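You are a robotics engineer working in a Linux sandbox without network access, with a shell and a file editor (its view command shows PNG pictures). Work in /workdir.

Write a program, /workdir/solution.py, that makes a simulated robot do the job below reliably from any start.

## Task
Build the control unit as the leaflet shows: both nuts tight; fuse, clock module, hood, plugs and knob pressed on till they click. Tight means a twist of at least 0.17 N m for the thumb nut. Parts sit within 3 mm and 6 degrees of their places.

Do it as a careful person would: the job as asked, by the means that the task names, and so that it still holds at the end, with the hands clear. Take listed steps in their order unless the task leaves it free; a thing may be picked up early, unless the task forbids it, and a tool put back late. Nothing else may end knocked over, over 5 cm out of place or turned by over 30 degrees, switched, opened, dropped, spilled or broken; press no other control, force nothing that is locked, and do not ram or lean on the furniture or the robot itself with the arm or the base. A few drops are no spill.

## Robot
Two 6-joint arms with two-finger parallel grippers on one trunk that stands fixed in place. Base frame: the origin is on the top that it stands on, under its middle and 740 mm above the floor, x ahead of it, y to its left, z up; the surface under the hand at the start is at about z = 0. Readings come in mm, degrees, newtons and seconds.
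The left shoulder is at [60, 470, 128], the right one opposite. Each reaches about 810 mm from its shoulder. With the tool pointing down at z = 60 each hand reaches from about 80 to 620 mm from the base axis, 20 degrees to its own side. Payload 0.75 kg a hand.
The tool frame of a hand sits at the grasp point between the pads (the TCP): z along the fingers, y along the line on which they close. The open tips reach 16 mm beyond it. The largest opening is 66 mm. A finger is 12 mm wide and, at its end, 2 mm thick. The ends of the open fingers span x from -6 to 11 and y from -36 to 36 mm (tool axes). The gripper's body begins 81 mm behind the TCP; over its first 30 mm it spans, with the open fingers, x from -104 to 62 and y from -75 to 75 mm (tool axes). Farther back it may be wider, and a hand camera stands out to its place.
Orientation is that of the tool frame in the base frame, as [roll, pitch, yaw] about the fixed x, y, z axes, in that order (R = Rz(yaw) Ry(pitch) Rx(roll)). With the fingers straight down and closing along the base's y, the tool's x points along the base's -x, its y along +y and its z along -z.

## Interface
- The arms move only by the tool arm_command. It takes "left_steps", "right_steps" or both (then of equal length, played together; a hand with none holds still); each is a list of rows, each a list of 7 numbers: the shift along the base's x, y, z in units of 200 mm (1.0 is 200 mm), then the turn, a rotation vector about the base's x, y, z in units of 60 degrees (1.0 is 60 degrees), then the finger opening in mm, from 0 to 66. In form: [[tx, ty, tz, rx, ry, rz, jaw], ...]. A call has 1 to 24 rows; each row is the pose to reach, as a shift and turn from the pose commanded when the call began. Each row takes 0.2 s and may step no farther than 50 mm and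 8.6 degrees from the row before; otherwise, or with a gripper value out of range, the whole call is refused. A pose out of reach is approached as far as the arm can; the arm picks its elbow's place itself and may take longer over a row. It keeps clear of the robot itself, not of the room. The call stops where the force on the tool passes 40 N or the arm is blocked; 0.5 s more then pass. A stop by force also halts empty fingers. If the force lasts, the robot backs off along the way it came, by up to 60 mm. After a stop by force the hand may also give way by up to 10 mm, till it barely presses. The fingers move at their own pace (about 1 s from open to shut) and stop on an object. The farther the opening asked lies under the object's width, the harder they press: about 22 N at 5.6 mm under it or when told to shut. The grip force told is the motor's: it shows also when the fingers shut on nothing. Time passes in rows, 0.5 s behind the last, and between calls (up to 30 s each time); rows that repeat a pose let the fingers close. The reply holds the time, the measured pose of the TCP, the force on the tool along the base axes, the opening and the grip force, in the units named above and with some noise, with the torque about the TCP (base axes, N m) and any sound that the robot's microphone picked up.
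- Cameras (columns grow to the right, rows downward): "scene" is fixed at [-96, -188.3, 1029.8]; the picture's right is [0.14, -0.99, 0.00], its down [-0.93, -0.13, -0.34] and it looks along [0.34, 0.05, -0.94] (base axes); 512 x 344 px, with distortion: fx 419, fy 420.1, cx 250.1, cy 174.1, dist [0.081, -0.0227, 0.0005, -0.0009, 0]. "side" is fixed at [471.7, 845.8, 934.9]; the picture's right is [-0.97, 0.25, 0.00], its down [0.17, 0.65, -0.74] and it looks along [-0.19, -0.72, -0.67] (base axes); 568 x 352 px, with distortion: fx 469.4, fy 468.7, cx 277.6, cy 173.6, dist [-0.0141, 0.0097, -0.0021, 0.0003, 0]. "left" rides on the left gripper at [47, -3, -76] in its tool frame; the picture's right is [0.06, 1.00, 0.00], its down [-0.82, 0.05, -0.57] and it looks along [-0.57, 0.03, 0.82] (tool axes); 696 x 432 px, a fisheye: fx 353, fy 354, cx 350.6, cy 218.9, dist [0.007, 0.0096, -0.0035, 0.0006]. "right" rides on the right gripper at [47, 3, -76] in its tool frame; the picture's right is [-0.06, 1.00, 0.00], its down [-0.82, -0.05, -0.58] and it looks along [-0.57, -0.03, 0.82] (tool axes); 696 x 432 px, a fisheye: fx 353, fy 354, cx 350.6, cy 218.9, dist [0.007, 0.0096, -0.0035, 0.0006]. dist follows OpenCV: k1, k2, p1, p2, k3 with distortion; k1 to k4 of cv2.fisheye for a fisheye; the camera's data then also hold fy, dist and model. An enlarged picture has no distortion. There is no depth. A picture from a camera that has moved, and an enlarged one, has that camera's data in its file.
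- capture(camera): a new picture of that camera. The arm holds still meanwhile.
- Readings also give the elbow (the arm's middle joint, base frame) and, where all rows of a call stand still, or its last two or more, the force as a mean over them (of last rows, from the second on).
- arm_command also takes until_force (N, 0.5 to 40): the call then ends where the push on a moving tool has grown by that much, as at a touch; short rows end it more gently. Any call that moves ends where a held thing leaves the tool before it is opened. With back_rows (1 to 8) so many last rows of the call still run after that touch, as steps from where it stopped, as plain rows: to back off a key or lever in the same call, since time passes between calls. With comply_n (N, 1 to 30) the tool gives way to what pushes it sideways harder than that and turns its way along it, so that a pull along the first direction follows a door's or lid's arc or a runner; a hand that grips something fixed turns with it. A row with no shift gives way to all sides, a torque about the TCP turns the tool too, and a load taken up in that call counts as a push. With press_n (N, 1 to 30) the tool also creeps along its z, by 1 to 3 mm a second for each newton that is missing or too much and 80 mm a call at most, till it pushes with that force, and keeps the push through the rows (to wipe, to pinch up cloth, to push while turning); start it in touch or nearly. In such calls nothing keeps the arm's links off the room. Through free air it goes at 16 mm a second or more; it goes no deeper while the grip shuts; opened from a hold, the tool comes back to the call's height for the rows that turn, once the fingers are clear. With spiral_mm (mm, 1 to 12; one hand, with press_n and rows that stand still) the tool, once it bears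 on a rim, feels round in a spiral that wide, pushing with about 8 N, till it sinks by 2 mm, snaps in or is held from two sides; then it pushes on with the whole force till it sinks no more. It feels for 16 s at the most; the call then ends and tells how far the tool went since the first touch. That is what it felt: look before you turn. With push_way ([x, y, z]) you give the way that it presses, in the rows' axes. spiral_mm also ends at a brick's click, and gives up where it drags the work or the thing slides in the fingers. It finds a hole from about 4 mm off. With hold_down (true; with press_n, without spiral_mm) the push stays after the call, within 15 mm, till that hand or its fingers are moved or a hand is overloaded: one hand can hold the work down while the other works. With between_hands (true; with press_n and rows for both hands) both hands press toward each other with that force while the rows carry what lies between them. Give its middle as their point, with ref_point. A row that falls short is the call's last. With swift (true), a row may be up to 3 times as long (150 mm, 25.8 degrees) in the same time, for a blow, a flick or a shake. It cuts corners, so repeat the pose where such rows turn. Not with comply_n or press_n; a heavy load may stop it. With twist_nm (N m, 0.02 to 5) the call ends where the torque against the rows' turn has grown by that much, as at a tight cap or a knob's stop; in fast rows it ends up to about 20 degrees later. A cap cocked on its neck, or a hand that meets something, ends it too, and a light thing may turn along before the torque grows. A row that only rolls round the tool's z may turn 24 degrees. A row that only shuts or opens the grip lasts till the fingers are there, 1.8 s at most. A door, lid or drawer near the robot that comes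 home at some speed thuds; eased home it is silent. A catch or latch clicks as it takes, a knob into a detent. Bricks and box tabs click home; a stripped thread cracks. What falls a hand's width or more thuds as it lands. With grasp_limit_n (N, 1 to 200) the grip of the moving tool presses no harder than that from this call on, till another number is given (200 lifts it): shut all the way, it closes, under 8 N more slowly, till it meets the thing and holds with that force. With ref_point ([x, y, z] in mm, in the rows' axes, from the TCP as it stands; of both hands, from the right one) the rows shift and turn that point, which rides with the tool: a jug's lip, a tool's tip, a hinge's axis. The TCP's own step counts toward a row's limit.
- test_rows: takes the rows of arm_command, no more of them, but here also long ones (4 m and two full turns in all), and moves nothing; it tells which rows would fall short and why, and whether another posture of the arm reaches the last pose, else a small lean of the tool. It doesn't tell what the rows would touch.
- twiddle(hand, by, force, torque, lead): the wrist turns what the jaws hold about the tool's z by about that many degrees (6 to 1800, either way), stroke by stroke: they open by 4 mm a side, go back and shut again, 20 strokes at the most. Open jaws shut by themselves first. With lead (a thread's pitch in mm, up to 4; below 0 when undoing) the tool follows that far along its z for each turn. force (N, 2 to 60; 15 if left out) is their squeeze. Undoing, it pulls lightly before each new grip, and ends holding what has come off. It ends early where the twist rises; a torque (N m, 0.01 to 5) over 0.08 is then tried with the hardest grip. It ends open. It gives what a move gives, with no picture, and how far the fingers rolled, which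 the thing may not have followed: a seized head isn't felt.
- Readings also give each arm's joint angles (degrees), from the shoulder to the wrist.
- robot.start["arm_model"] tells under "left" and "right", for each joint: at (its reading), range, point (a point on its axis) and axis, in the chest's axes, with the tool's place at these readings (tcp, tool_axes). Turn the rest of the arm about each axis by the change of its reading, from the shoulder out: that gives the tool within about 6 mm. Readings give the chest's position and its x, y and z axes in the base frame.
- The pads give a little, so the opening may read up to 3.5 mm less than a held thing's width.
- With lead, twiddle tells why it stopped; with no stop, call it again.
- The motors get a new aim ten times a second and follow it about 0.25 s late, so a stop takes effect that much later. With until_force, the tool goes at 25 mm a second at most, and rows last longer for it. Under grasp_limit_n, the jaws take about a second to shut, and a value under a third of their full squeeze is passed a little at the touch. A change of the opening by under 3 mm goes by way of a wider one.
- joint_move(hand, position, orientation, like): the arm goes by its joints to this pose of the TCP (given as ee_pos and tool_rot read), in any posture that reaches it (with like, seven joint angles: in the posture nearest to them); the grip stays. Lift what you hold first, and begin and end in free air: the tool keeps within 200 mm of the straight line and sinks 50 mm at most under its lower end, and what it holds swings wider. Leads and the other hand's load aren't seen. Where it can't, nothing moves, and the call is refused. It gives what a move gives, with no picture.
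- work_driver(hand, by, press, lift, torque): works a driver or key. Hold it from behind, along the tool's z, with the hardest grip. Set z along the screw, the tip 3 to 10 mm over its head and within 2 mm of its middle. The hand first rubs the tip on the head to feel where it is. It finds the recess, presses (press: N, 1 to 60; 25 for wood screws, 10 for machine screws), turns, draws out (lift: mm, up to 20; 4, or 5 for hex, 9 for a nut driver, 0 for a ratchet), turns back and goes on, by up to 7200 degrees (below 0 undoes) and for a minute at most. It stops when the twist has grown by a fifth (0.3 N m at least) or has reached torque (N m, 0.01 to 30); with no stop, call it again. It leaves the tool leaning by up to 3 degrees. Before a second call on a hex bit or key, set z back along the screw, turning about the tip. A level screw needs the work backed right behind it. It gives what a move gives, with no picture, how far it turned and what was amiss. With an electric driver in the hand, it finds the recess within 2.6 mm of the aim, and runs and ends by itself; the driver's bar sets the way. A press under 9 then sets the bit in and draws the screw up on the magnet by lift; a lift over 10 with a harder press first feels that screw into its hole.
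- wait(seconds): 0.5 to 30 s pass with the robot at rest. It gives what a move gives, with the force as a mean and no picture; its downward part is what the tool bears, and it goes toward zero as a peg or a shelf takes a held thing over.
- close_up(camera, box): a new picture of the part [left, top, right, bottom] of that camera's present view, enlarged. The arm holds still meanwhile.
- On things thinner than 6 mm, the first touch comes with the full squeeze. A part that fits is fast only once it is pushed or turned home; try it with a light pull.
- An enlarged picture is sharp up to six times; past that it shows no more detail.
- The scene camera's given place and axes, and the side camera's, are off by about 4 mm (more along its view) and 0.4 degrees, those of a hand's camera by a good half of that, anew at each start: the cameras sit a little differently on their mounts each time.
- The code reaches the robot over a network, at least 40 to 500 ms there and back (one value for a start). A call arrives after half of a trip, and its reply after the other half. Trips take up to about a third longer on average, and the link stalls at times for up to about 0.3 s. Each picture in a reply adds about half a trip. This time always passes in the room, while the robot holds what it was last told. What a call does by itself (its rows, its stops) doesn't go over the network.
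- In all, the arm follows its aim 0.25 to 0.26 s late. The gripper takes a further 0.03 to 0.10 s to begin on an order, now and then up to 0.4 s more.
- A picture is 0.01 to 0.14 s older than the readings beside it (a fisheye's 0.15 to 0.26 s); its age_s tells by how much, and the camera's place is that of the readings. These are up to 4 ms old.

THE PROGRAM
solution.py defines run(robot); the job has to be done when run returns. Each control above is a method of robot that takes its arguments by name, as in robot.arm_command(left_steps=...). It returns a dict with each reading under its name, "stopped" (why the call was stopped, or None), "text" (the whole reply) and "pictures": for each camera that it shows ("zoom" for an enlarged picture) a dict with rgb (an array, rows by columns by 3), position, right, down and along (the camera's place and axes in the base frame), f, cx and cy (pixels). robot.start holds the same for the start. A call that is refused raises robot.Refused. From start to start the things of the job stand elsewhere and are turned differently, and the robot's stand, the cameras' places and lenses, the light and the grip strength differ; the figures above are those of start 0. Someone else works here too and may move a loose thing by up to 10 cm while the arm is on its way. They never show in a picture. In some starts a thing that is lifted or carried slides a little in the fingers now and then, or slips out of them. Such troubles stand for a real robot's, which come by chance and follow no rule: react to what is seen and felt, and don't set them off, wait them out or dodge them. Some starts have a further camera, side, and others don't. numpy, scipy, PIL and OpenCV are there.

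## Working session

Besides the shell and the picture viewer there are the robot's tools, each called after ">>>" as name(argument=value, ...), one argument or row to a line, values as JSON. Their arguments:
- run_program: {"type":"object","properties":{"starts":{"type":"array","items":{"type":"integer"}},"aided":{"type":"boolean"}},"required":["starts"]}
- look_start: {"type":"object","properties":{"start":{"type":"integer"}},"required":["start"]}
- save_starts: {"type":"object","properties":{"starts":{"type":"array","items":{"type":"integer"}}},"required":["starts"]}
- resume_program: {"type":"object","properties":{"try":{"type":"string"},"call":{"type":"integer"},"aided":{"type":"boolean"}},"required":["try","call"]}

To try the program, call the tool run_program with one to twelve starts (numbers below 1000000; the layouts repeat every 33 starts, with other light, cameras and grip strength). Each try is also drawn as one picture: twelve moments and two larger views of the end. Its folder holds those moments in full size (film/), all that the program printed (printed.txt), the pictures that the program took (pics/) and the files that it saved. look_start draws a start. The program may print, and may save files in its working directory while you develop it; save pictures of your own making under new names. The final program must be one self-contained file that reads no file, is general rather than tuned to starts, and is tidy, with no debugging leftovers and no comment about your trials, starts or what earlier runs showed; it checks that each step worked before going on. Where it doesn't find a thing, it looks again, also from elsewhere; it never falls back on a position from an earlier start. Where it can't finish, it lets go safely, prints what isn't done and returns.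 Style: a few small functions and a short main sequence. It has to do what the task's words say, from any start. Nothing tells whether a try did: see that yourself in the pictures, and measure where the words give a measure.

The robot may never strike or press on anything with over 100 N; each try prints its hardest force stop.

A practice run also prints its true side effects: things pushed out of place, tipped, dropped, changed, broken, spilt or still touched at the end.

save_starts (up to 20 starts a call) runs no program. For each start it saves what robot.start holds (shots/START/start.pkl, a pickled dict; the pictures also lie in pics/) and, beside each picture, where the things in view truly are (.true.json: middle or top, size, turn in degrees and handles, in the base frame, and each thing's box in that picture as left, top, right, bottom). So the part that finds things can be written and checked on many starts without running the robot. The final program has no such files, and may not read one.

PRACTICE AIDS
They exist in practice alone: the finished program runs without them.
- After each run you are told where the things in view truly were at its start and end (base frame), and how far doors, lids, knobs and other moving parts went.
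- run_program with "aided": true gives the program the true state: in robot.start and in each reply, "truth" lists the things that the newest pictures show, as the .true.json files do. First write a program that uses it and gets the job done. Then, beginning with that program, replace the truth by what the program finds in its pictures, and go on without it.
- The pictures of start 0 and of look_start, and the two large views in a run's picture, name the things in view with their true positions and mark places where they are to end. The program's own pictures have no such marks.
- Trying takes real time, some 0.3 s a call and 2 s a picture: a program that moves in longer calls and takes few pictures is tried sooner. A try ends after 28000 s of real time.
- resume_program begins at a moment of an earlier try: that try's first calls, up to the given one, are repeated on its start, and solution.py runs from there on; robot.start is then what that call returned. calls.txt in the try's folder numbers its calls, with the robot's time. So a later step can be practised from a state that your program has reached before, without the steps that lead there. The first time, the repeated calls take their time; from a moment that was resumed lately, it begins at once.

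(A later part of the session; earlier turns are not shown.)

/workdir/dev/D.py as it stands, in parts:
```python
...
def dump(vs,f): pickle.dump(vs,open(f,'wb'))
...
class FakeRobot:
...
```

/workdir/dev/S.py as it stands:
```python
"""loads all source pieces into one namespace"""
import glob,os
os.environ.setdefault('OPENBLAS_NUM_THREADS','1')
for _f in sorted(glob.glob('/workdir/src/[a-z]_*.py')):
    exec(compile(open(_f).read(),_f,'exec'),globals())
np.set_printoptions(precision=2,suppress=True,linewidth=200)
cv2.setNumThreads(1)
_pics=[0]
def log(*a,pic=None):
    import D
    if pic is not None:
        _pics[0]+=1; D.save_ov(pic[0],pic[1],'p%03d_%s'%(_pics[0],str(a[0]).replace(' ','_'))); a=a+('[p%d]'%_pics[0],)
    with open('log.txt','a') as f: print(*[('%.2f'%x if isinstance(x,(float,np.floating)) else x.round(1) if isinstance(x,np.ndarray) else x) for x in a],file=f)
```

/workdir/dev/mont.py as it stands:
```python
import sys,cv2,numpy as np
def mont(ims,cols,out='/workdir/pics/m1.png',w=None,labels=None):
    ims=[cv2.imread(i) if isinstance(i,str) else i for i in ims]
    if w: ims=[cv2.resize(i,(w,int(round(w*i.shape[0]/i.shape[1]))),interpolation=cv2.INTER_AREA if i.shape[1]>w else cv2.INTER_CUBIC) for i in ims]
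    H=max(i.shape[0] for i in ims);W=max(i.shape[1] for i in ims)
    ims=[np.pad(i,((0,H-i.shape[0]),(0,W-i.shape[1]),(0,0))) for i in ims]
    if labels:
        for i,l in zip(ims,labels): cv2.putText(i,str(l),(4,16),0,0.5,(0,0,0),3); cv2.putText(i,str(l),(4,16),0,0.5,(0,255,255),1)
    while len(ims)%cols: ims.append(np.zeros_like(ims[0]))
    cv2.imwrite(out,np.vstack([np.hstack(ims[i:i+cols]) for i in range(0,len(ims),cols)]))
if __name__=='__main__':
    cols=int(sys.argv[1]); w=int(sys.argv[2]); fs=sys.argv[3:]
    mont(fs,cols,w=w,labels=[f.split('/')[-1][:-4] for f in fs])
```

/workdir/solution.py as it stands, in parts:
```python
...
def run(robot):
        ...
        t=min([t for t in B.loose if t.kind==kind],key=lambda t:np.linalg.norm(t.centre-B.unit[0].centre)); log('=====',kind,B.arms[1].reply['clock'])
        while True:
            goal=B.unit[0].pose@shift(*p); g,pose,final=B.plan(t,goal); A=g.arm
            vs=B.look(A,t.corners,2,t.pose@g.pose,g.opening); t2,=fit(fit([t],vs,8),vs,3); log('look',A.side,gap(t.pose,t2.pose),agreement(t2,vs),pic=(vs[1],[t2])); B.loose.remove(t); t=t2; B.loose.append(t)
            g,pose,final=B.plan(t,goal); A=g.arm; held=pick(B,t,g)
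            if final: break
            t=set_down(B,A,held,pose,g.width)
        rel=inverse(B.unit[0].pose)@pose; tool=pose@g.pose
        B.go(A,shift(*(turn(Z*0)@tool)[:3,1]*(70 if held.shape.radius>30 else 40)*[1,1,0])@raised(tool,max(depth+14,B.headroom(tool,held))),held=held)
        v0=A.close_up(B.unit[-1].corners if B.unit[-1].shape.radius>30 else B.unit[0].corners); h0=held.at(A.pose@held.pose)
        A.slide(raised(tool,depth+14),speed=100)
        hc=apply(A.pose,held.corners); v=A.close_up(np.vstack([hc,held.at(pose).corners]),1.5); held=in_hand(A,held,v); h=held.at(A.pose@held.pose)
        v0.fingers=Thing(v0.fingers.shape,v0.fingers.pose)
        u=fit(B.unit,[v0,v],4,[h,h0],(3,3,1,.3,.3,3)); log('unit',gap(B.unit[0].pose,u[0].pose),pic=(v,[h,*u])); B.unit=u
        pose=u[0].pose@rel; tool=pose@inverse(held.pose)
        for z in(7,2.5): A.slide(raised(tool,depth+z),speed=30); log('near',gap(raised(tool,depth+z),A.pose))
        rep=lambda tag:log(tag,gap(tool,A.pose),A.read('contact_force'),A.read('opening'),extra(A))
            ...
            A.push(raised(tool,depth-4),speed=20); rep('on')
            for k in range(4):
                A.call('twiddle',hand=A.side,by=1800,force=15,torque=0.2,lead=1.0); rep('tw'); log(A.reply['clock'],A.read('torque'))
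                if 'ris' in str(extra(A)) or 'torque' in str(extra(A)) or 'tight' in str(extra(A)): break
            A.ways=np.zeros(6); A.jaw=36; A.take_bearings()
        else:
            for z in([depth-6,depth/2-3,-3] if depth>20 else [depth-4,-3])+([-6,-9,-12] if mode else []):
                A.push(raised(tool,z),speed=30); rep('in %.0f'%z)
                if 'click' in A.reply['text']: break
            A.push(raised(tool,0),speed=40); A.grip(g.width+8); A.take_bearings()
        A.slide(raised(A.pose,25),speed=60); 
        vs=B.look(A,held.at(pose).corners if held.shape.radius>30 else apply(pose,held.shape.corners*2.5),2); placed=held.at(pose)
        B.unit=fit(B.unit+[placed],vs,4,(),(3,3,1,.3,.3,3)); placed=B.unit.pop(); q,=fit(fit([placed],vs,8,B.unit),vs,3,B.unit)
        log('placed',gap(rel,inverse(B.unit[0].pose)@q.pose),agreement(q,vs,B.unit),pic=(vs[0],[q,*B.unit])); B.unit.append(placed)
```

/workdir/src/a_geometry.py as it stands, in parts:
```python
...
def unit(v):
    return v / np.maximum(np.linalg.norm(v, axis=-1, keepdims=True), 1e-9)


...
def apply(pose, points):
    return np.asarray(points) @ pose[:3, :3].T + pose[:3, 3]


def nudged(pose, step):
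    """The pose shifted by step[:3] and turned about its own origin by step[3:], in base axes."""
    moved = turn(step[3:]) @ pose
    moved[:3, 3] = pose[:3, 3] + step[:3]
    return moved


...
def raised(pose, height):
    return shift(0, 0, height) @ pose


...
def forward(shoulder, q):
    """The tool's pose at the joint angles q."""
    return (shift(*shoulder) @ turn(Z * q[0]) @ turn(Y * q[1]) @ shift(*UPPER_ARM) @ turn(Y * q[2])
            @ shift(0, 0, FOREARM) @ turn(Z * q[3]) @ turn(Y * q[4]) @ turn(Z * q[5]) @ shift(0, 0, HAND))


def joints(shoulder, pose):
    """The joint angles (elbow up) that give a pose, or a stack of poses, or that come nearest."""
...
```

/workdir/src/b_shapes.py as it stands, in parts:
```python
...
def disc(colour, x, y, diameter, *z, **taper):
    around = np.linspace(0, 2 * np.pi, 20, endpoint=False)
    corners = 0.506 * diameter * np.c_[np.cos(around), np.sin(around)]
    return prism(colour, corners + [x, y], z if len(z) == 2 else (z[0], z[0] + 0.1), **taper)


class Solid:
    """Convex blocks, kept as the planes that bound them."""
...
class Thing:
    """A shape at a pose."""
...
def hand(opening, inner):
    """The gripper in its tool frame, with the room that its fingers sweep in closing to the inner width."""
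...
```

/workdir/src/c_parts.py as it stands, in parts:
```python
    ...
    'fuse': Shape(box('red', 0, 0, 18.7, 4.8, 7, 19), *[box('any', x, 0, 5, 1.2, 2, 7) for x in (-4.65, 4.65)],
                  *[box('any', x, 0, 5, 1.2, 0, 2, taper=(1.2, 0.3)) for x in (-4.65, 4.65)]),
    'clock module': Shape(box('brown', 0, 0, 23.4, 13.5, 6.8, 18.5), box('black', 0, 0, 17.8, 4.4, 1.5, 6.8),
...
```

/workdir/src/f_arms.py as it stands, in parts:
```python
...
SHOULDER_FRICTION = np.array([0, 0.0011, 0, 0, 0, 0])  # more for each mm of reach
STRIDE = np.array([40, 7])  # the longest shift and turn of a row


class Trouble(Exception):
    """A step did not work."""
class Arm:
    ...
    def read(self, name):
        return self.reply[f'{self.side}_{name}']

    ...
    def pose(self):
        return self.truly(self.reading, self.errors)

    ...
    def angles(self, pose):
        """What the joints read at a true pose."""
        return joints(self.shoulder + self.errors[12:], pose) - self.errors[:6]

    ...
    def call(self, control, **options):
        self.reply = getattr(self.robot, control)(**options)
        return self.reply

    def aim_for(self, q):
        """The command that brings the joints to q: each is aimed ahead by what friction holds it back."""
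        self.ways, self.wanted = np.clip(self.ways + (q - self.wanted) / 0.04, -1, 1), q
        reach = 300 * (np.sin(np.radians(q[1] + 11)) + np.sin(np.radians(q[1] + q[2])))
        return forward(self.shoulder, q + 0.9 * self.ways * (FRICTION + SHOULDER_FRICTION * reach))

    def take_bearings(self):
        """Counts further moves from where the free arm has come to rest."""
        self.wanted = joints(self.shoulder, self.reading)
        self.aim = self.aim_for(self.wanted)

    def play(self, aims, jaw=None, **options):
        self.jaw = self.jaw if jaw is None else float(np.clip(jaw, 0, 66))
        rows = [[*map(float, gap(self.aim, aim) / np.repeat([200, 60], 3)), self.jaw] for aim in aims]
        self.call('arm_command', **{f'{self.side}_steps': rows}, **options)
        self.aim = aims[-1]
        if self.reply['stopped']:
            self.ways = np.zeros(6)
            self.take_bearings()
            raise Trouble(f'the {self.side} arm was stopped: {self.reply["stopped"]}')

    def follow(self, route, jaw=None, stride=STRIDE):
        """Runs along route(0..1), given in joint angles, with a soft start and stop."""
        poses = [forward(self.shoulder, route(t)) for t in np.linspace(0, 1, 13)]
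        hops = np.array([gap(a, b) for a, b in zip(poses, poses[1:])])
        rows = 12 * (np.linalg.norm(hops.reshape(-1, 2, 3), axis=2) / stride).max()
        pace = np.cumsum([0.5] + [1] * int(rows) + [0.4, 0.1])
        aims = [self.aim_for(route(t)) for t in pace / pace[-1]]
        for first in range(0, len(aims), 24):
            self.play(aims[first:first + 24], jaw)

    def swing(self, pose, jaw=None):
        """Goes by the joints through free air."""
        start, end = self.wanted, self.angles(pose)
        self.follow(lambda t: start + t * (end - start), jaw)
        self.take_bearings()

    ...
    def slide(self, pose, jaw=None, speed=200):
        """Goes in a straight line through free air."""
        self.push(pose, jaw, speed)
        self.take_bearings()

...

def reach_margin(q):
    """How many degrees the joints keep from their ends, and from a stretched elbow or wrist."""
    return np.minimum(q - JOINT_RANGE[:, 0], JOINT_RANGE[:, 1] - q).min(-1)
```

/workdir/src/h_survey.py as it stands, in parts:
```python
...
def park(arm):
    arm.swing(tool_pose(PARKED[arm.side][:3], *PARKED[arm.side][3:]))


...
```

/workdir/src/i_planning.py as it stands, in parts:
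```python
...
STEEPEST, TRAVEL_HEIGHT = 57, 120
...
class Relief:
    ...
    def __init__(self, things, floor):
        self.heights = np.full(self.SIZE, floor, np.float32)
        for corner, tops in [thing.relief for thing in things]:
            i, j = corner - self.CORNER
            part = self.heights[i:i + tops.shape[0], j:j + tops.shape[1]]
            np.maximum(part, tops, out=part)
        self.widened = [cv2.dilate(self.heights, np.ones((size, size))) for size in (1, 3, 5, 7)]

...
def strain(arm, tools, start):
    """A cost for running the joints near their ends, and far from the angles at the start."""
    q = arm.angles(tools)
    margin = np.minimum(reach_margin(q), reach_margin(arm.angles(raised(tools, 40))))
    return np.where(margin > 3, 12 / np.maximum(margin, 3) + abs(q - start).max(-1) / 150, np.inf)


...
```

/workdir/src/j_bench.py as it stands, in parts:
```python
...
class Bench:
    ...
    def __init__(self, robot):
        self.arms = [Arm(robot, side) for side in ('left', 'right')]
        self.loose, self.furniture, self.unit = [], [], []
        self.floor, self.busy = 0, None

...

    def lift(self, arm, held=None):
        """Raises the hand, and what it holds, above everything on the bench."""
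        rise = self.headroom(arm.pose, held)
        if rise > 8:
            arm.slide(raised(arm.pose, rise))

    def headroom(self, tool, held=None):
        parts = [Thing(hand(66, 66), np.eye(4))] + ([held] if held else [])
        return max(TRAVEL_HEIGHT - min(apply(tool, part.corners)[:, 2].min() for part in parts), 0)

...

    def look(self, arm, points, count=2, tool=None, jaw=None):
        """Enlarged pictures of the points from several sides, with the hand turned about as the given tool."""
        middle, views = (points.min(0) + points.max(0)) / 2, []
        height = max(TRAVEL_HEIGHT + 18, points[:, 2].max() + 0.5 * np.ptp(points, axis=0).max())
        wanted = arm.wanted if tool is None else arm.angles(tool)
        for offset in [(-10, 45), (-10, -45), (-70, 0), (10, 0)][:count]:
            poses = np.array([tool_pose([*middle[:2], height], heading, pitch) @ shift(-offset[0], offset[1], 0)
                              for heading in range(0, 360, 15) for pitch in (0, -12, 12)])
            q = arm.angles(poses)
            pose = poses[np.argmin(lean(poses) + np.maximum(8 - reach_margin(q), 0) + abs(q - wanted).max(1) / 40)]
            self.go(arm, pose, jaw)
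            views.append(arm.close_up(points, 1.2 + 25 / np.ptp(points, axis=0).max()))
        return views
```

>>> run_program(
  starts=[0],
)

```text
start 0: the program crashed; ended at 106 s after 70 calls; force stops 0; side effects: none; picture: runs/014_start0/film.png
truly, at the start (base frame, mm): control unit base middle [224.0, -34.0, 36.0], turned 3.0 degrees; supply board middle [337.0, -263.0, 22.0], turned -90.0 degrees; logic board middle [169.0, -340.0, 8.0], turned -81.0 degrees; display board middle [193.0, -207.0, 25.0], turned -19.0 degrees; spacer middle [237.0, 242.0, 11.0], turned 113.0 degrees; spacer middle [323.0, 112.0, 25.0], turned 119.0 degrees; spacer middle [345.0, -30.0, 11.0], turned 7.0 degrees; spacer middle [192.0, 136.0, 11.0], turned 160.0 degrees; thumb nut middle [429.0, 74.0, 21.0], turned 60.0 degrees; thumb nut middle [387.0, -128.0, 7.0], turned 1.0 degrees; blade fuse middle [346.0, -143.0, 3.0], turned 115.0 degrees; clock module middle [91.0, 56.0, 9.0], turned -56.0 degrees; terminal plug middle [436.0, -121.0, 13.0], turned -95.0 degrees; terminal plug middle [352.0, 224.0, 13.0], turned 160.0 degrees; control knob middle [210.0, -126.0, 8.0], turned -96.0 degrees; control unit hood middle [359.0, -429.0, 38.0], turned 33.0 degrees
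truly, at the end (base frame, mm): control unit base middle [224.0, -35.0, 36.0], turned 3.0 degrees; supply board middle [224.0, -35.0, 24.0], turned 3.0 degrees; logic board middle [169.0, -340.0, 8.0], turned -81.0 degrees; display board middle [193.0, -207.0, 25.0], turned -19.0 degrees; spacer middle [237.0, 242.0, 11.0], turned 113.0 degrees; spacer middle [323.0, 112.0, 25.0], turned 119.0 degrees; spacer middle [345.0, -30.0, 11.0], turned 7.0 degrees; spacer middle [192.0, 136.0, 11.0], turned 160.0 degrees; thumb nut middle [429.0, 74.0, 21.0], turned 60.0 degrees; thumb nut middle [387.0, -128.0, 7.0], turned 1.0 degrees; blade fuse middle [232.0, -32.0, 28.0], turned -177.0 degrees; clock module middle [91.0, 56.0, 9.0], turned -56.0 degrees; terminal plug middle [436.0, -121.0, 13.0], turned -95.0 degrees; terminal plug middle [352.0, 224.0, 13.0], turned 160.0 degrees; control knob middle [210.0, -126.0, 8.0], turned -96.0 degrees; control unit hood middle [359.0, -429.0, 38.0], turned 33.0 degrees
Traceback (most recent call last):
  File "solution.py", line 13, in run
    g,pose,final=B.plan(t,goal); A=g.arm; held=pick(B,t,g)
                                               ~~~~^^^^^^^
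  File "/workdir/src/k_handling.py", line 8, in pick
    bench.go(arm, raised(thing.pose @ grasp.pose, 35), grasp.opening)
    ~~~~~~~~^^^^^^^^^^^^^^^^^^^^^^^^^^^^^^^^^^^^^^^^^^^^^^^^^^^^^^^^^
  File "/workdir/src/j_bench.py", line 70, in go
    arm.slide(pose)
    ~~~~~~~~~^^^^^^
  File "/workdir/src/f_arms.py", line 98, in slide
    self.push(pose, jaw, speed)
    ~~~~~~~~~^^^^^^^^^^^^^^^^^^
  File "/workdir/src/f_arms.py", line 94, in push
    self.follow(lambda t: self.angles(nudged(start, t * step)), jaw, STRIDE * speed / 200)
    ~~~~~~~~~~~^^^^^^^^^^^^^^^^^^^^^^^^^^^^^^^^^^^^^^^^^^^^^^^^^^^^^^^^^^^^^^^^^^^^^^^^^^^
  File "/workdir/src/f_arms.py", line 82, in follow
    self.play(aims[first:first + 24], jaw)
    ~~~~~~~~~^^^^^^^^^^^^^^^^^^^^^^^^^^^^^
  File "/workdir/src/f_arms.py", line 67, in play
    self.call('arm_command', **{f'{self.side}_steps': rows}, **options)
    ~~~~~~~~~^^^^^^^^^^^^^^^^^^^^^^^^^^^^^^^^^^^^^^^^^^^^^^^^^^^^^^^^^^
  File "/workdir/src/f_arms.py", line 50, in call
    self.reply = getattr(self.robot, control)(**options)
                 ~~~~~~~~~~~~~~~~~~~~~~~~~~~~^^^^^^^^^^^
Refused: row 2 steps farther than a row can; nothing moved
```

```bash
cd /workdir; cat /tmp/top.txt; cat runs/014_start0/log.txt | sed 's/  */ /g' | cut -c1-260
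```

```text
  PID USER      PR  NI    VIRT    RES    SHR S  %CPU  %MEM     TIME+ COMMAND
 3177 agent     20   0  502464 195588  52092 S   2.6   4.8   0:06.77 python3.13
  432 root      20   0   21468  15740   5536 S   1.4   0.4   1:01.04 python3.13
 3173 agent     20   0   19472  15784   8720 S   1.0   0.4   0:00.75 python3.13
 3100 root      20   0       0      0      0 I   0.4   0.0   0:02.22 kdamond.0
    1 root      10 -10   63212  11916   9040 S   0.2   0.3   0:26.01 process_a+
 1578 root      20   0       0      0      0 I   0.2   0.0   0:01.14 kworker/0+
===== supply board 5.60
look right [-0.2 0.1 0.4 -0.3 0.3 -0.3] 0.58 [p1]
hover [-0.3 -0.3 -0.1 0.2 0.3 0.2] 0.65 [p2]
shut [-1. 0.2 -0.7 -0. 0.1 -0.5] 20.90 21.80
in hand [-0.2 0.2 0.3 0.2 -0.2 -0.9] 0.48 20.90
unit [ 0.1 -0.5 0. -0. 0. -0.3] [p3]
near [-0.7 -0. 0.5 -0. -0. 0.3]
near [-1.1 -0.7 0. -0.2 0. 0. ]
in 51 [-0.6 0.2 49.4 -0.1 0.1 -0. ] [0.9, 0.6, 2.0] 20.90 []
in 26 [ 0.1 -0.6 26. 0.1 -0.2 -0.2] [0.1, 1.0, 2.1] 20.90 []
in -3 [-0. -0.8 0.6 0.4 -0.2 -0.1] [-1.1, -0.8, 9.3] 20.90 []
placed [ 0.2 0.2 0.5 -0.3 0.1 -0.1] 0.56 [p4]
===== fuse 45.70
look right [-0.2 -0.4 -0.1 -2.6 -1.9 0.9] 0.75 [p5]
hover [-0.1 0.7 -0. -0. -0.1 0.3] 0.76 [p6]
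shut [-3.3 2.8 1.3 0.3 0.1 0.4] 18.00 18.70
in hand [ 1.7 0.8 0.8 -0.4 3.9 0.8] 0.74 18.00
unit [-1.1 0.4 0.9 -0. -0.3 -0.2] [p7]
near [-1. -2. -1.1 -0.4 0.3 -0.1]
near [ 1.2 1.3 1.6 0.3 -0.3 0. ]
in 3 [-0.3 0.5 5.5 0.6 -0.1 0.2] [-0.6, -0.5, 3.6] 18.00 []
in -3 [0.2 1.1 2.4 1. 0. 0.1] [-1.5, -2.5, 9.8] 18.00 []
in -6 [ 0.1 1.5 0.3 1.1 -0.1 0.1] [-0.6, -2.7, 9.9] 18.00 ['heard: snap']
in -9 [ 0.1 1.9 0.1 1.4 -0. 0.2] [-1.8, -6.4, 13.6] 18.00 []
in -12 [ 0.2 2.4 -0.4 1.8 -0.1 0.2] [-3.4, -7.8, 15.7] 18.00 []
placed [ 0.1 -0.4 0.6 -1.2 -0.7 -0.4] 0.64 [p8]
===== spacer 98.50
look right [-0.5 1.1 -1.7 0.5 0.8 -0.1] 0.56 [p9]
```

```bash
cd /workdir; python - <<'E'
def sub(f,a,b,c=1):
    s=open(f).read(); assert a in s,(f,a); open(f,'w').write(s.replace(a,b) if c==0 else s.replace(a,b,c))
def between(f,a,b,new):
    s=open(f).read(); i=s.index(a); j=s.index(b,i) if b else len(s); open(f,'w').write(s[:i]+new+s[j:])
between('src/f_arms.py','    def play(','    def swing','''    def play(self, aims, jaw=None, **options):
        """Sends the commands as rows; one that is too long becomes two."""
        self.jaw, poses = self.jaw if jaw is None else float(np.clip(jaw, 0, 66)), []
        for before, aim in zip([self.aim, *aims], aims):
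            parts = int(strides(before, aim, LONGEST_ROW)) + 1
            poses += [nudged(before, gap(before, aim) * (part + 1) / parts) for part in range(parts)]
        for first in range(0, len(poses), 20):
            rows = [[*map(float, gap(self.aim, pose) / np.repeat([200, 60], 3)), self.jaw] for pose in poses[first:first + 20]]
            self.call('arm_command', **{f'{self.side}_steps': rows}, **options)
            self.aim = poses[first:first + 20][-1]
            if self.reply['stopped']:
                self.take_bearings()
                raise Trouble(f'the {self.side} arm was stopped: {self.reply["stopped"]}')

    def follow(self, route, jaw=None, stride=STRIDE):
        """Runs along route(0..1), given in joint angles, with a soft start and stop."""
        poses = [forward(self.shoulder, route(t)) for t in np.linspace(0, 1, 13)]
        rows = 12 * max(strides(a, b, stride) for a, b in zip(poses, poses[1:]))
        pace = np.cumsum([0.5] + [1] * int(rows) + [0.4, 0.1])
        self.play([self.aim_for(route(t)) for t in pace / pace[-1]], jaw)

''')
sub('src/f_arms.py',"STRIDE = np.array([40, 7])  # the longest shift and turn of a row\n","""STRIDE, LONGEST_ROW = np.array([44, 7.8]), np.array([49.5, 8.5])  # shift and turn


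def strides(start, end, stride):
    return (np.linalg.norm(gap(start, end).reshape(2, 3), axis=1) / stride).max()
""")
sub('solution.py',"if 'click' in A.reply['text']: break","if 'heard' in A.reply['text']: break")
E
cat > dev/ed.py <<'E'
def sub(f,a,b,c=1):
    s=open(f).read(); assert a in s,(f,a); open(f,'w').write(s.replace(a,b) if c==0 else s.replace(a,b,c))
def between(f,a,b,new):
    s=open(f).read(); i=s.index(a); j=s.index(b,i) if b else len(s); open(f,'w').write(s[:i]+new+s[j:])
E
```

```text
(no output)
```

>>> run_program(
  starts=[0,2,11],
)

```text
start 0: the program crashed; ended at 183 s after 127 calls; force stops 0; side effects: none; picture: runs/015_start0/film.png
truly, at the start (base frame, mm): control unit base middle [224.0, -34.0, 36.0], turned 3.0 degrees; supply board middle [337.0, -263.0, 22.0], turned -90.0 degrees; logic board middle [169.0, -340.0, 8.0], turned -81.0 degrees; display board middle [193.0, -207.0, 25.0], turned -19.0 degrees; spacer middle [237.0, 242.0, 11.0], turned 113.0 degrees; spacer middle [323.0, 112.0, 25.0], turned 119.0 degrees; spacer middle [345.0, -30.0, 11.0], turned 7.0 degrees; spacer middle [192.0, 136.0, 11.0], turned 160.0 degrees; thumb nut middle [429.0, 74.0, 21.0], turned 60.0 degrees; thumb nut middle [387.0, -128.0, 7.0], turned 1.0 degrees; blade fuse middle [346.0, -143.0, 3.0], turned 115.0 degrees; clock module middle [91.0, 56.0, 9.0], turned -56.0 degrees; terminal plug middle [436.0, -121.0, 13.0], turned -95.0 degrees; terminal plug middle [352.0, 224.0, 13.0], turned 160.0 degrees; control knob middle [210.0, -126.0, 8.0], turned -96.0 degrees; control unit hood middle [359.0, -429.0, 38.0], turned 33.0 degrees
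truly, at the end (base frame, mm): control unit base middle [224.0, -34.0, 36.0], turned 4.0 degrees; supply board middle [225.0, -33.0, 24.0], turned 4.0 degrees; logic board middle [169.0, -340.0, 8.0], turned -81.0 degrees; display board middle [193.0, -207.0, 25.0], turned -19.0 degrees; spacer middle [237.0, 242.0, 11.0], turned 113.0 degrees; spacer middle [323.0, 112.0, 25.0], turned 119.0 degrees; spacer middle [162.0, -35.0, 28.0], turned 5.0 degrees; spacer middle [286.0, -27.0, 28.0], turned 118.0 degrees; thumb nut middle [429.0, 74.0, 21.0], turned 60.0 degrees; thumb nut middle [387.0, -128.0, 7.0], turned 1.0 degrees; blade fuse middle [233.0, -30.0, 28.0], turned -176.0 degrees; clock module middle [91.0, 56.0, 9.0], turned -56.0 degrees; terminal plug middle [436.0, -121.0, 13.0], turned -95.0 degrees; terminal plug middle [352.0, 224.0, 13.0], turned 160.0 degrees; control knob middle [210.0, -126.0, 8.0], turned -96.0 degrees; control unit hood middle [359.0, -429.0, 38.0], turned 33.0 degrees
Traceback (most recent call last):
  File "solution.py", line 12, in run
    vs=B.look(A,t.corners,2,t.pose@g.pose,g.opening); t2,=fit(fit([t],vs,8),vs,3); log('look',A.side,gap(t.pose,t2.pose),agreement(t2,vs),pic=(vs[1],[t2])); B.loose.remove(t); t=t2; B.loose.append(t)
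  File "/workdir/src/j_bench.py", line 82, in look
    self.go(arm, pose, jaw)
    ~~~~~~~^^^^^^^^^^^^^^^^
  File "/workdir/src/j_bench.py", line 68, in go
    arm.swing(raised(pose, rise), jaw)
    ~~~~~~~~~^^^^^^^^^^^^^^^^^^^^^^^^^
  File "/workdir/src/f_arms.py", line 92, in swing
    self.follow(lambda t: start + t * (end - start), jaw)
    ~~~~~~~~~~~^^^^^^^^^^^^^^^^^^^^^^^^^^^^^^^^^^^^^^^^^^
  File "/workdir/src/f_arms.py", line 87, in follow
    self.play([self.aim_for(route(t)) for t in pace / pace[-1]], jaw)
    ~~~~~~~~~^^^^^^^^^^^^^^^^^^^^^^^^^^^^^^^^^^^^^^^^^^^^^^^^^^^^^^^^
  File "/workdir/src/f_arms.py", line 80, in play
    raise Trouble(f'the {self.side} arm was stopped: {self.reply["stopped"]}')
S.Trouble: the right arm was stopped: stopped in row 9 (right hand): the arm was blocked (upper arm on something outside); the commanded pose is now the measured one

start 2: the program crashed; ended at 103 s after 64 calls; force stops 0; side effects: none; picture: runs/015_start2/film.png
truly, at the start (base frame, mm): control unit base middle [387.0, -97.0, 36.0], turned 5.0 degrees; supply board middle [315.0, -255.0, 22.0], turned -90.0 degrees; logic board middle [440.0, -227.0, 16.0], turned -93.0 degrees; display board middle [202.0, -263.0, 24.0], turned -34.0 degrees; spacer middle [442.0, -29.0, 11.0], turned 161.0 degrees; spacer middle [278.0, 236.0, 11.0], turned 142.0 degrees; spacer middle [459.0, 194.0, 11.0], turned 42.0 degrees; spacer middle [179.0, -61.0, 11.0], turned -99.0 degrees; thumb nut middle [371.0, 13.0, 7.0], turned -9.0 degrees; thumb nut middle [452.0, 30.0, 7.0], turned -111.0 degrees; blade fuse middle [178.0, 9.0, 3.0], turned -153.0 degrees; clock module middle [297.0, 33.0, 9.0], turned 19.0 degrees; terminal plug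 middle [131.0, 16.0, 13.0], turned -103.0 degrees; terminal plug middle [317.0, 225.0, 13.0], turned -33.0 degrees; control knob middle [241.0, 19.0, 8.0], turned -105.0 degrees; control unit hood middle [293.0, -454.0, 38.0], turned 52.0 degrees
truly, at the end (base frame, mm): control unit base middle [386.0, -98.0, 36.0], turned 5.0 degrees; supply board middle [385.0, -98.0, 24.0], turned 5.0 degrees; logic board middle [440.0, -227.0, 16.0], turned -93.0 degrees; display board middle [202.0, -263.0, 24.0], turned -34.0 degrees; spacer middle [442.0, -29.0, 11.0], turned 161.0 degrees; spacer middle [278.0, 236.0, 11.0], turned 142.0 degrees; spacer middle [459.0, 194.0, 11.0], turned 42.0 degrees; spacer middle [179.0, -61.0, 11.0], turned -99.0 degrees; thumb nut middle [371.0, 13.0, 7.0], turned -9.0 degrees; thumb nut middle [452.0, 30.0, 7.0], turned -111.0 degrees; blade fuse middle [97.0, -50.0, 3.0], turned -180.0 degrees; clock module middle [297.0, 33.0, 9.0], turned 19.0 degrees; terminal plug middle [131.0, 16.0, 13.0], turned -103.0 degrees; terminal plug middle [317.0, 225.0, 13.0], turned -33.0 degrees; control knob middle [241.0, 19.0, 8.0], turned -105.0 degrees; control unit hood middle [293.0, -454.0, 38.0], turned 52.0 degrees
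Traceback (most recent call last):
  File "solution.py", line 13, in run
    g,pose,final=B.plan(t,goal); A=g.arm; held=pick(B,t,g)
                                               ~~~~^^^^^^^
  File "/workdir/src/k_handling.py", line 19, in pick
    raise Trouble(f'the fingers missed the {thing.kind}')
S.Trouble: the fingers missed the fuse

start 11: the program crashed; ended at 78 s after 41 calls; force stops 1, the hardest at 45 N; side effects: none; picture: runs/015_start11/film.png
truly, at the start (base frame, mm): control unit base middle [244.0, -46.0, 36.0], turned -94.0 degrees; supply board middle [146.0, -253.0, 9.0], turned 94.0 degrees; logic board middle [384.0, -203.0, 21.0], turned 92.0 degrees; display board middle [140.0, 9.0, 16.0], turned -115.0 degrees; spacer middle [480.0, 204.0, 11.0], turned 35.0 degrees; spacer middle [457.0, 116.0, 11.0], turned 95.0 degrees; spacer middle [323.0, -123.0, 11.0], turned 176.0 degrees; spacer middle [169.0, -111.0, 11.0], turned -150.0 degrees; thumb nut middle [141.0, 171.0, 7.0], turned 170.0 degrees; thumb nut middle [366.0, 239.0, 7.0], turned -73.0 degrees; blade fuse middle [419.0, 221.0, 3.0], turned 150.0 degrees; clock module middle [467.0, -211.0, 9.0], turned -141.0 degrees; terminal plug middle [349.0, -30.0, 13.0], turned 96.0 degrees; terminal plug middle [545.0, 240.0, 13.0], turned -24.0 degrees; control knob middle [397.0, -19.0, 8.0], turned -51.0 degrees; control unit hood middle [344.0, -459.0, 38.0], turned 163.0 degrees
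truly, at the end (base frame, mm): control unit base middle [243.0, -46.0, 36.0], turned -94.0 degrees; supply board middle [242.0, -47.0, 24.0], turned -94.0 degrees; logic board middle [384.0, -203.0, 21.0], turned 92.0 degrees; display board middle [140.0, 9.0, 16.0], turned -115.0 degrees; spacer middle [457.0, 116.0, 11.0], turned 95.0 degrees; spacer middle [323.0, -123.0, 11.0], turned 176.0 degrees; spacer middle [169.0, -111.0, 11.0], turned -150.0 degrees; thumb nut middle [141.0, 171.0, 7.0], turned 170.0 degrees; thumb nut middle [366.0, 239.0, 7.0], turned -73.0 degrees; blade fuse middle [419.0, 221.0, 3.0], turned 150.0 degrees; clock module middle [467.0, -211.0, 9.0], turned -141.0 degrees; terminal plug middle [349.0, -30.0, 13.0], turned 96.0 degrees; terminal plug middle [545.0, 240.0, 13.0], turned -24.0 degrees; control knob middle [397.0, -19.0, 8.0], turned -51.0 degrees; control unit hood middle [344.0, -459.0, 38.0], turned 163.0 degrees; heat sink middle [415.0, 285.0, 28.0], turned -90.0 degrees
Traceback (most recent call last):
  File "solution.py", line 13, in run
    g,pose,final=B.plan(t,goal); A=g.arm; held=pick(B,t,g)
                                               ~~~~^^^^^^^
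  File "/workdir/src/k_handling.py", line 14, in pick
    arm.slide(raised(tool, 13), speed=60)
    ~~~~~~~~~^^^^^^^^^^^^^^^^^^^^^^^^^^^^
  File "/workdir/src/f_arms.py", line 103, in slide
    self.push(pose, jaw, speed)
    ~~~~~~~~~^^^^^^^^^^^^^^^^^^
  File "/workdir/src/f_arms.py", line 99, in push
    self.follow(lambda t: self.angles(nudged(start, t * step)), jaw, STRIDE * speed / 200)
    ~~~~~~~~~~~^^^^^^^^^^^^^^^^^^^^^^^^^^^^^^^^^^^^^^^^^^^^^^^^^^^^^^^^^^^^^^^^^^^^^^^^^^^
  File "/workdir/src/f_arms.py", line 87, in follow
    self.play([self.aim_for(route(t)) for t in pace / pace[-1]], jaw)
    ~~~~~~~~~^^^^^^^^^^^^^^^^^^^^^^^^^^^^^^^^^^^^^^^^^^^^^^^^^^^^^^^^
  File "/workdir/src/f_arms.py", line 80, in play
    raise Trouble(f'the {self.side} arm was stopped: {self.reply["stopped"]}')
S.Trouble: the left arm was stopped: stopped in row 4 (left hand): the force on the tool passed its limit at 45 N (the readings are from after the stop); the commanded pose is now the measured one
```

```bash
cd /workdir; cat runs/015_start0/log.txt | sed 's/  */ /g' | grep -v '^look\|^hover\|^unit' | tail -n +20 | cut -c1-330
```

```text
placed [ 0.6 -0.5 0.8 -1.2 -2. -0.4] 0.58 [p8]
===== spacer 94.20
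shut [ 0.5 -0.4 0.7 -0. -0.1 -0.2] 12.90 14
in hand [ 0.1 0.7 -0.5 0.3 0.2 0. ] 0.33 12.90
near [ 0. 0.6 0.1 0.1 0.1 -0.1]
near [ 0.4 -1. -0.6 -0. -0.1 -0.1]
in 49 [ 0.4 0.4 49.4 -0.2 0. 0.1] [-0.4, 0.2, 2.6] 12.90 []
in 25 [-0.7 -0. 25.9 0.3 0.2 0.1] [-0.4, 1.3, 2.4] 12.90 []
in -3 [-0.7 -0.2 -0.4 0.4 0.2 0.3] [0.3, 3.2, 10.5] 12.90 []
placed [-0.1 0.1 -0.2 0. 0.4 1.6] 0.62 [p12]
===== spacer 131.20
shut [ 4.4 2. 6.2 -0. -0.5 0.1] 13.10 14
in hand [-1.3 0.1 -0.6 0.8 0.6 -0. ] 0.21 12.90
near [-2.9 -1.3 -0. -0. 0.1 -0.3]
near [ 0.5 1.2 -1.8 0.1 0.1 -0.1]
in 49 [ 1.4 1. 54.6 -0.2 -0.2 0.5] [3.8, -5.4, 9.6] 12.90 []
in 25 [-0.3 -0. 30.8 -0.7 -0.4 0.3] [1.6, -3.2, 4.7] 12.80 []
in -3 [-0.5 0.1 2. -0.6 -0.2 0.3] [1.6, -2.5, 2.4] 12.80 []
placed [ 0. 0.1 -0. 0.1 -0. -5.6] 0.72 [p16]
===== logic board 135.70
```

```bash
cd /workdir; cat runs/015_start0/log.txt | sed 's/  */ /g' | tail -15 | head -6; echo; cat runs/015_start2/log.txt | sed 's/  */ /g' | tail -n +12; ls runs/015_start0/film runs/015_start2/*.jpg; python dev/mont.py 3 560 $(ls runs/015_start0/film/* | tail -2) $(ls runs/015_start2/film/* | tail -1)  $(ls runs/015_start2/*.jpg | tail -3)
```

```text
in -3 [-0.7 -0.2 -0.4 0.4 0.2 0.3] [0.3, 3.2, 10.5] 12.90 []
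placed [-0.1 0.1 -0.2 0. 0.4 1.6] 0.62 [p12]
===== spacer 131.20
look left [-0.5 -0.2 -1.2 -0.1 -0.1 -5.2] 0.74 [p13]
hover [ 0.5 0.3 -0.1 -0.1 -0. 0. ] 0.75 [p14]
shut [ 4.4 2. 6.2 -0. -0.5 0.1] 13.10 14

placed [-0.1 -0.3 0.2 -0.6 -0.3 -0. ] 0.56 [p4]
===== fuse 46.60
look left [ 0.8 0.2 1.5 -0.7 5.7 -2.1] 0.76 [p5]
hover [-0.1 -0.1 -0. 0.1 -0. 0.1] 0.81 [p6]
shut [-0.9 1.5 0.4 0.2 0.2 0.2] 17.90 18.70
in hand [-0.1 0.3 0.4 -0.4 0.8 0.2] 0.64 17.90
set down [p7]
down [-0.8 -0.1 1.5 0. 0.1 0.1]
look right [-2.2 -0.4 -0.8 1.3 2.1 0.3] 0.76 [p8]
hover [-0.4 -0.1 -0. -0.1 -0. -0.4] 0.81 [p9]
shut [ 0.4 -0.5 18.4 -0.1 -0. -0.4] 0.00 18.70
runs/015_start2/p001_look.jpg
runs/015_start2/p002_hover.jpg
runs/015_start2/p003_unit.jpg
runs/015_start2/p004_placed.jpg
runs/015_start2/p005_look.jpg
runs/015_start2/p006_hover.jpg
runs/015_start2/p007_set_down.jpg
runs/015_start2/p008_look.jpg
runs/015_start2/p009_hover.jpg

runs/015_start0/film:
00_0s.png
01_16s.png
02_28s.png
03_45s.png
04_57s.png
05_76s.png
06_88s.png
07_105s.png
08_117s.png
09_138s.png
10_155s.png
11_183s.png
```

View /workdir/pics/m1.png

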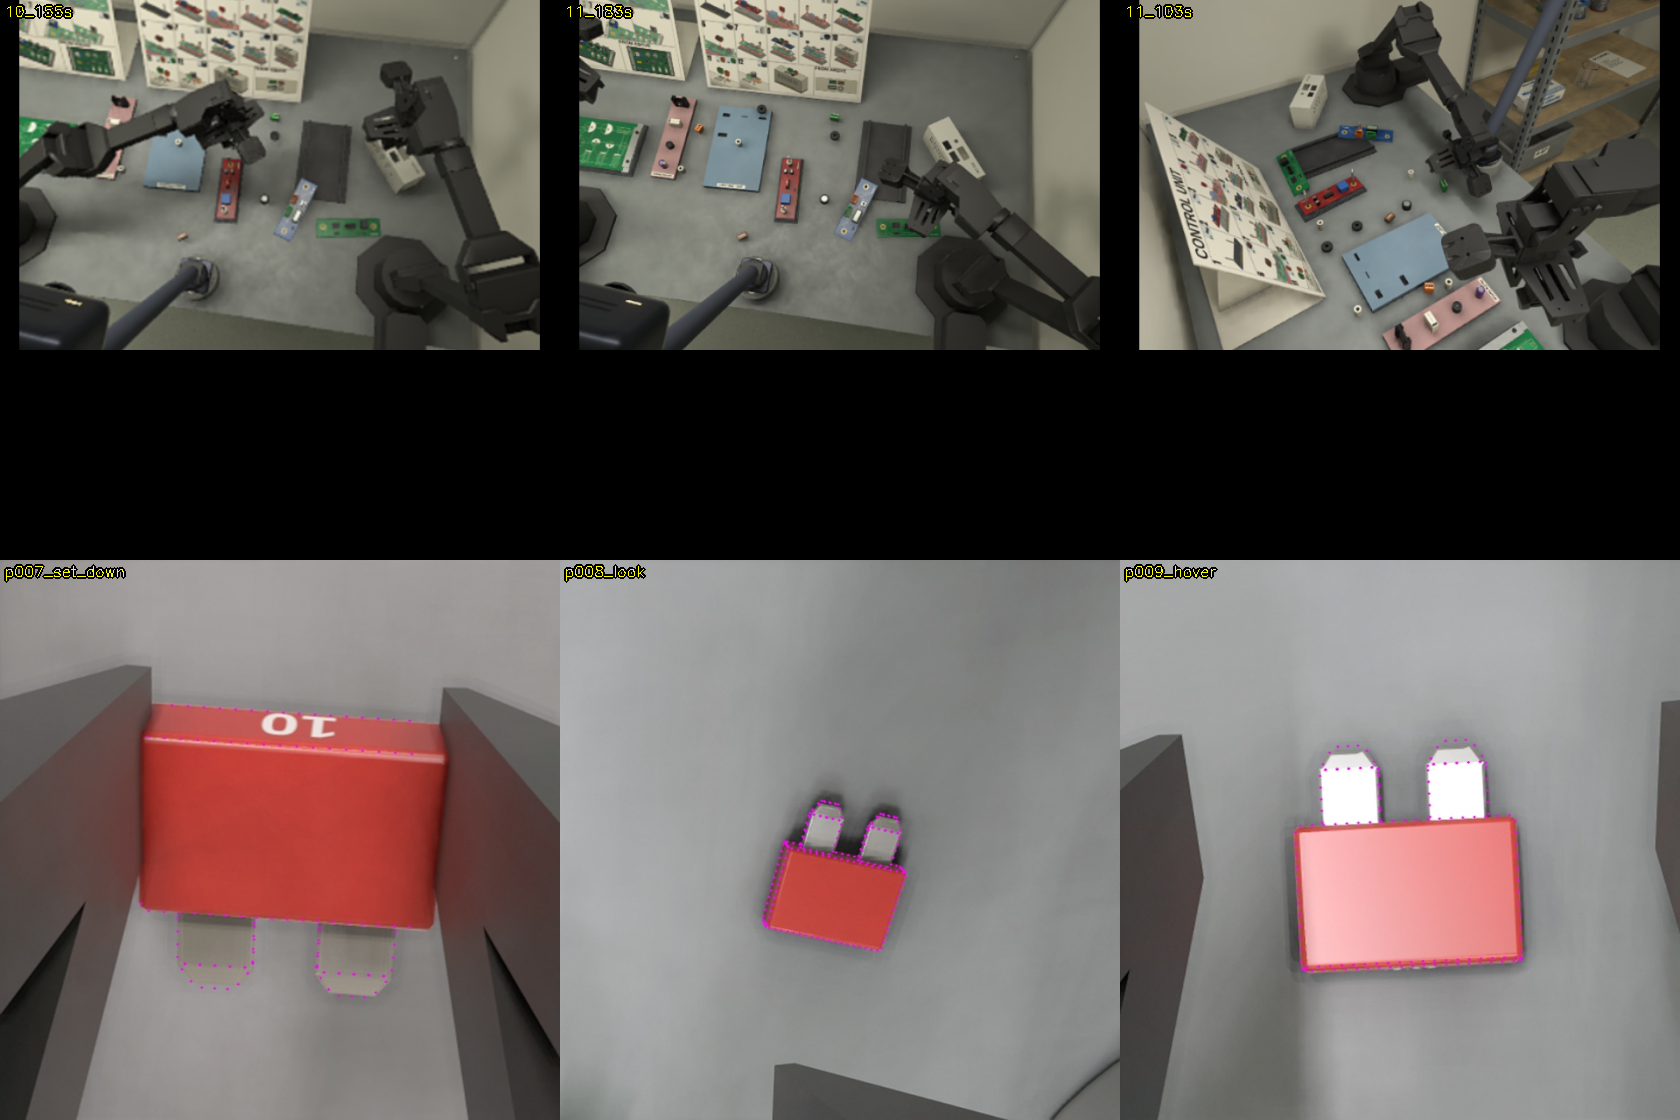

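```bash
cd /workdir; cat > dev/t_wall.py <<'E'
import sys; sys.path[:0]=['/workdir/dev']
from D import *
from mont import mont
ims=[]
for s in (0,1,2,3,5,8,12,15):
    p=FakeRobot(s).start['pictures']['scene']; R=np.c_[p['right'],p['down'],p['along']]
    G=np.stack(np.meshgrid(np.arange(700,-300,-2.5),np.arange(200,-900,-2.5),[0.],indexing='ij'),-1)[:,:,0]
    uv=cv2.projectPoints(((G-p['position'])@R).reshape(-1,3),np.zeros(3),np.zeros(3),np.array([[p['f'],0,p['cx']],[0,p['fy'],p['cy']],[0,0,1.]]),np.array(p['dist']))[0].reshape(*G.shape[:2],2)
    im=cv2.remap(p['rgb'][...,::-1],uv.astype(np.float32),None,1).copy()
    for y in(-600,-700): im[::4,int((200-y)/2.5)]=(0,255,255)
    im[280,::4]=(0,255,255); cv2.circle(im,(80,280),20,(0,0,255)); cv2.circle(im,(int(670/2.5),int(640/2.5)),46,(0,0,255))
    ims.append(im)
mont(ims,4)
E
python dev/t_wall.py
```

```text
(no output)
```

View /workdir/pics/m1.png

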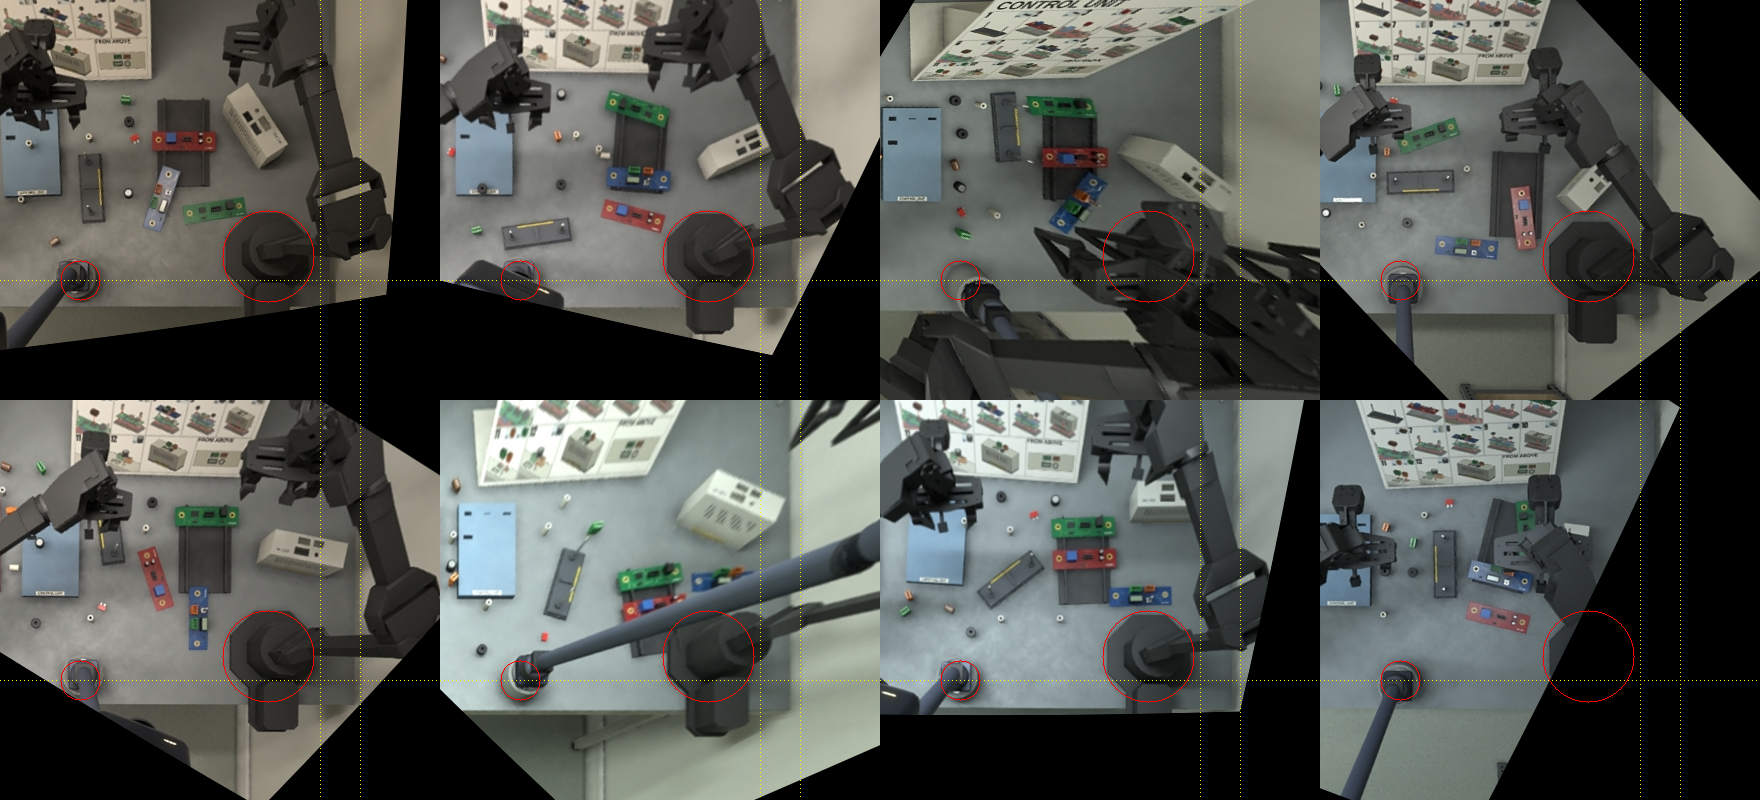

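```bash
cd /workdir; python - <<'E'
import sys; sys.path.insert(0,'dev')
from ed import *
between('src/f_arms.py','def reach_margin',None,'''def reach_margin(arm, q):
    """How many degrees the joints keep from their ends, from a stretched elbow or wrist, and the elbow from the side."""
    elbow = arm.shoulder[1] + 300 * np.sin(np.radians(q[..., 1])) * np.sin(np.radians(q[..., 0]))
    return np.minimum(np.minimum(q - JOINT_RANGE[:, 0], JOINT_RANGE[:, 1] - q).min(-1), (SIDE_LIMIT - 30 - abs(elbow)) / 4)
''')
sub('src/f_arms.py','STRIDE, LONGEST_ROW =','SIDE_LIMIT = 660  # no part of an arm goes farther to the side\nSTRIDE, LONGEST_ROW =')
sub('src/i_planning.py','reach_margin(q), reach_margin(arm.angles','reach_margin(arm, q), reach_margin(arm, arm.angles')
sub('src/j_bench.py','reach_margin(q), 0)','reach_margin(arm, q), 0)')
sub('src/j_bench.py','''        self.loose, self.furniture, self.unit = [], [], []
''','''        stands = [disc('any', *arm.shoulder[:2], *size) for arm in self.arms for size in [(236, 0, 25), (150, 0, 200)]]
        self.furniture = [Thing(Solid([block]), np.eye(4)) for block in [*stands, disc('any', 0, 0, 112, 0, 400)]]
        self.loose, self.unit = [], []
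''')
sub('src/i_planning.py','''        for corner, tops in''','''        self.heights[:, abs(np.arange(self.SIZE[1]) + self.CORNER[1]) > SIDE_LIMIT] = 999
        for corner, tops in''')
between('src/j_bench.py','    def lift(','    def look','''    def perch(self, arm, tool, held=None):
        """The pose above the given one from which the hand, and what it holds, can swing over everything."""
        outward = np.cross(Z, unit((tool[:3, 3] - arm.shoulder) * [1, 1, 0]))
        corners = np.vstack([hand(66, 66).corners] + ([held.corners] if held else []))
        poses = [nudged(tool, np.r_[0, 0, 0, tilt * outward]) for tilt in (0, 10, -10, 20, -20, 30)]
        poses = np.array([raised(pose, max(TRAVEL_HEIGHT - apply(pose, corners)[:, 2].min(), 0)) for pose in poses])
        return poses[np.argmax(np.minimum(reach_margin(arm, arm.angles(poses)), 2))]

    def lift(self, arm, held=None):
        perch = self.perch(arm, arm.pose, held)
        if strides(arm.pose, perch, STRIDE) > 0.2:
            arm.slide(perch)

    def go(self, arm, pose, jaw=None, held=None):
        """Up, across and down to the pose. What is held is given in the tool's axes."""
        if self.busy not in (arm, None):
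            self.lift(self.busy)
            park(self.busy)
        self.busy = arm
        self.lift(arm, held)
        perch = self.perch(arm, pose, held)
        arm.swing(perch, jaw)
        if not np.allclose(perch, pose):
            arm.slide(pose)

''')
sub('src/f_arms.py','''        self.wanted = joints(self.shoulder, self.reading)
''','''        if hasattr(self, 'wanted'): jlog(self)  #DBG
        self.wanted = joints(self.shoulder, self.reading)
''')
sub('src/f_arms.py','''        self.play([self.aim_for(route''','''        self.dbg = (self.wanted, self.ways, len(pace))  #DBG
        self.play([self.aim_for(route''')
open('dev/S.py','a').write('''def jlog(a):
    import pickle
    if hasattr(a,'dbg') and 'runs' in os.getcwd():
        with open('jlog.pkl','ab') as f: pickle.dump((a.side,a.reply['clock'],a.shoulder,*a.dbg,a.wanted,a.ways,joints(a.shoulder,a.reading),a.read('contact_force')),f)
''')
sub('solution.py',"raised(tool,max(depth+14,B.headroom(tool,held)))","B.perch(A,raised(tool,depth+14),held)")
sub('src/c_parts.py',"box('any', x, 0, 5, 1.2, 0, 2, taper","box('any', x, 0, 5, 1.2, 0.4, 2, taper")
E
```

```text
(no output)
```

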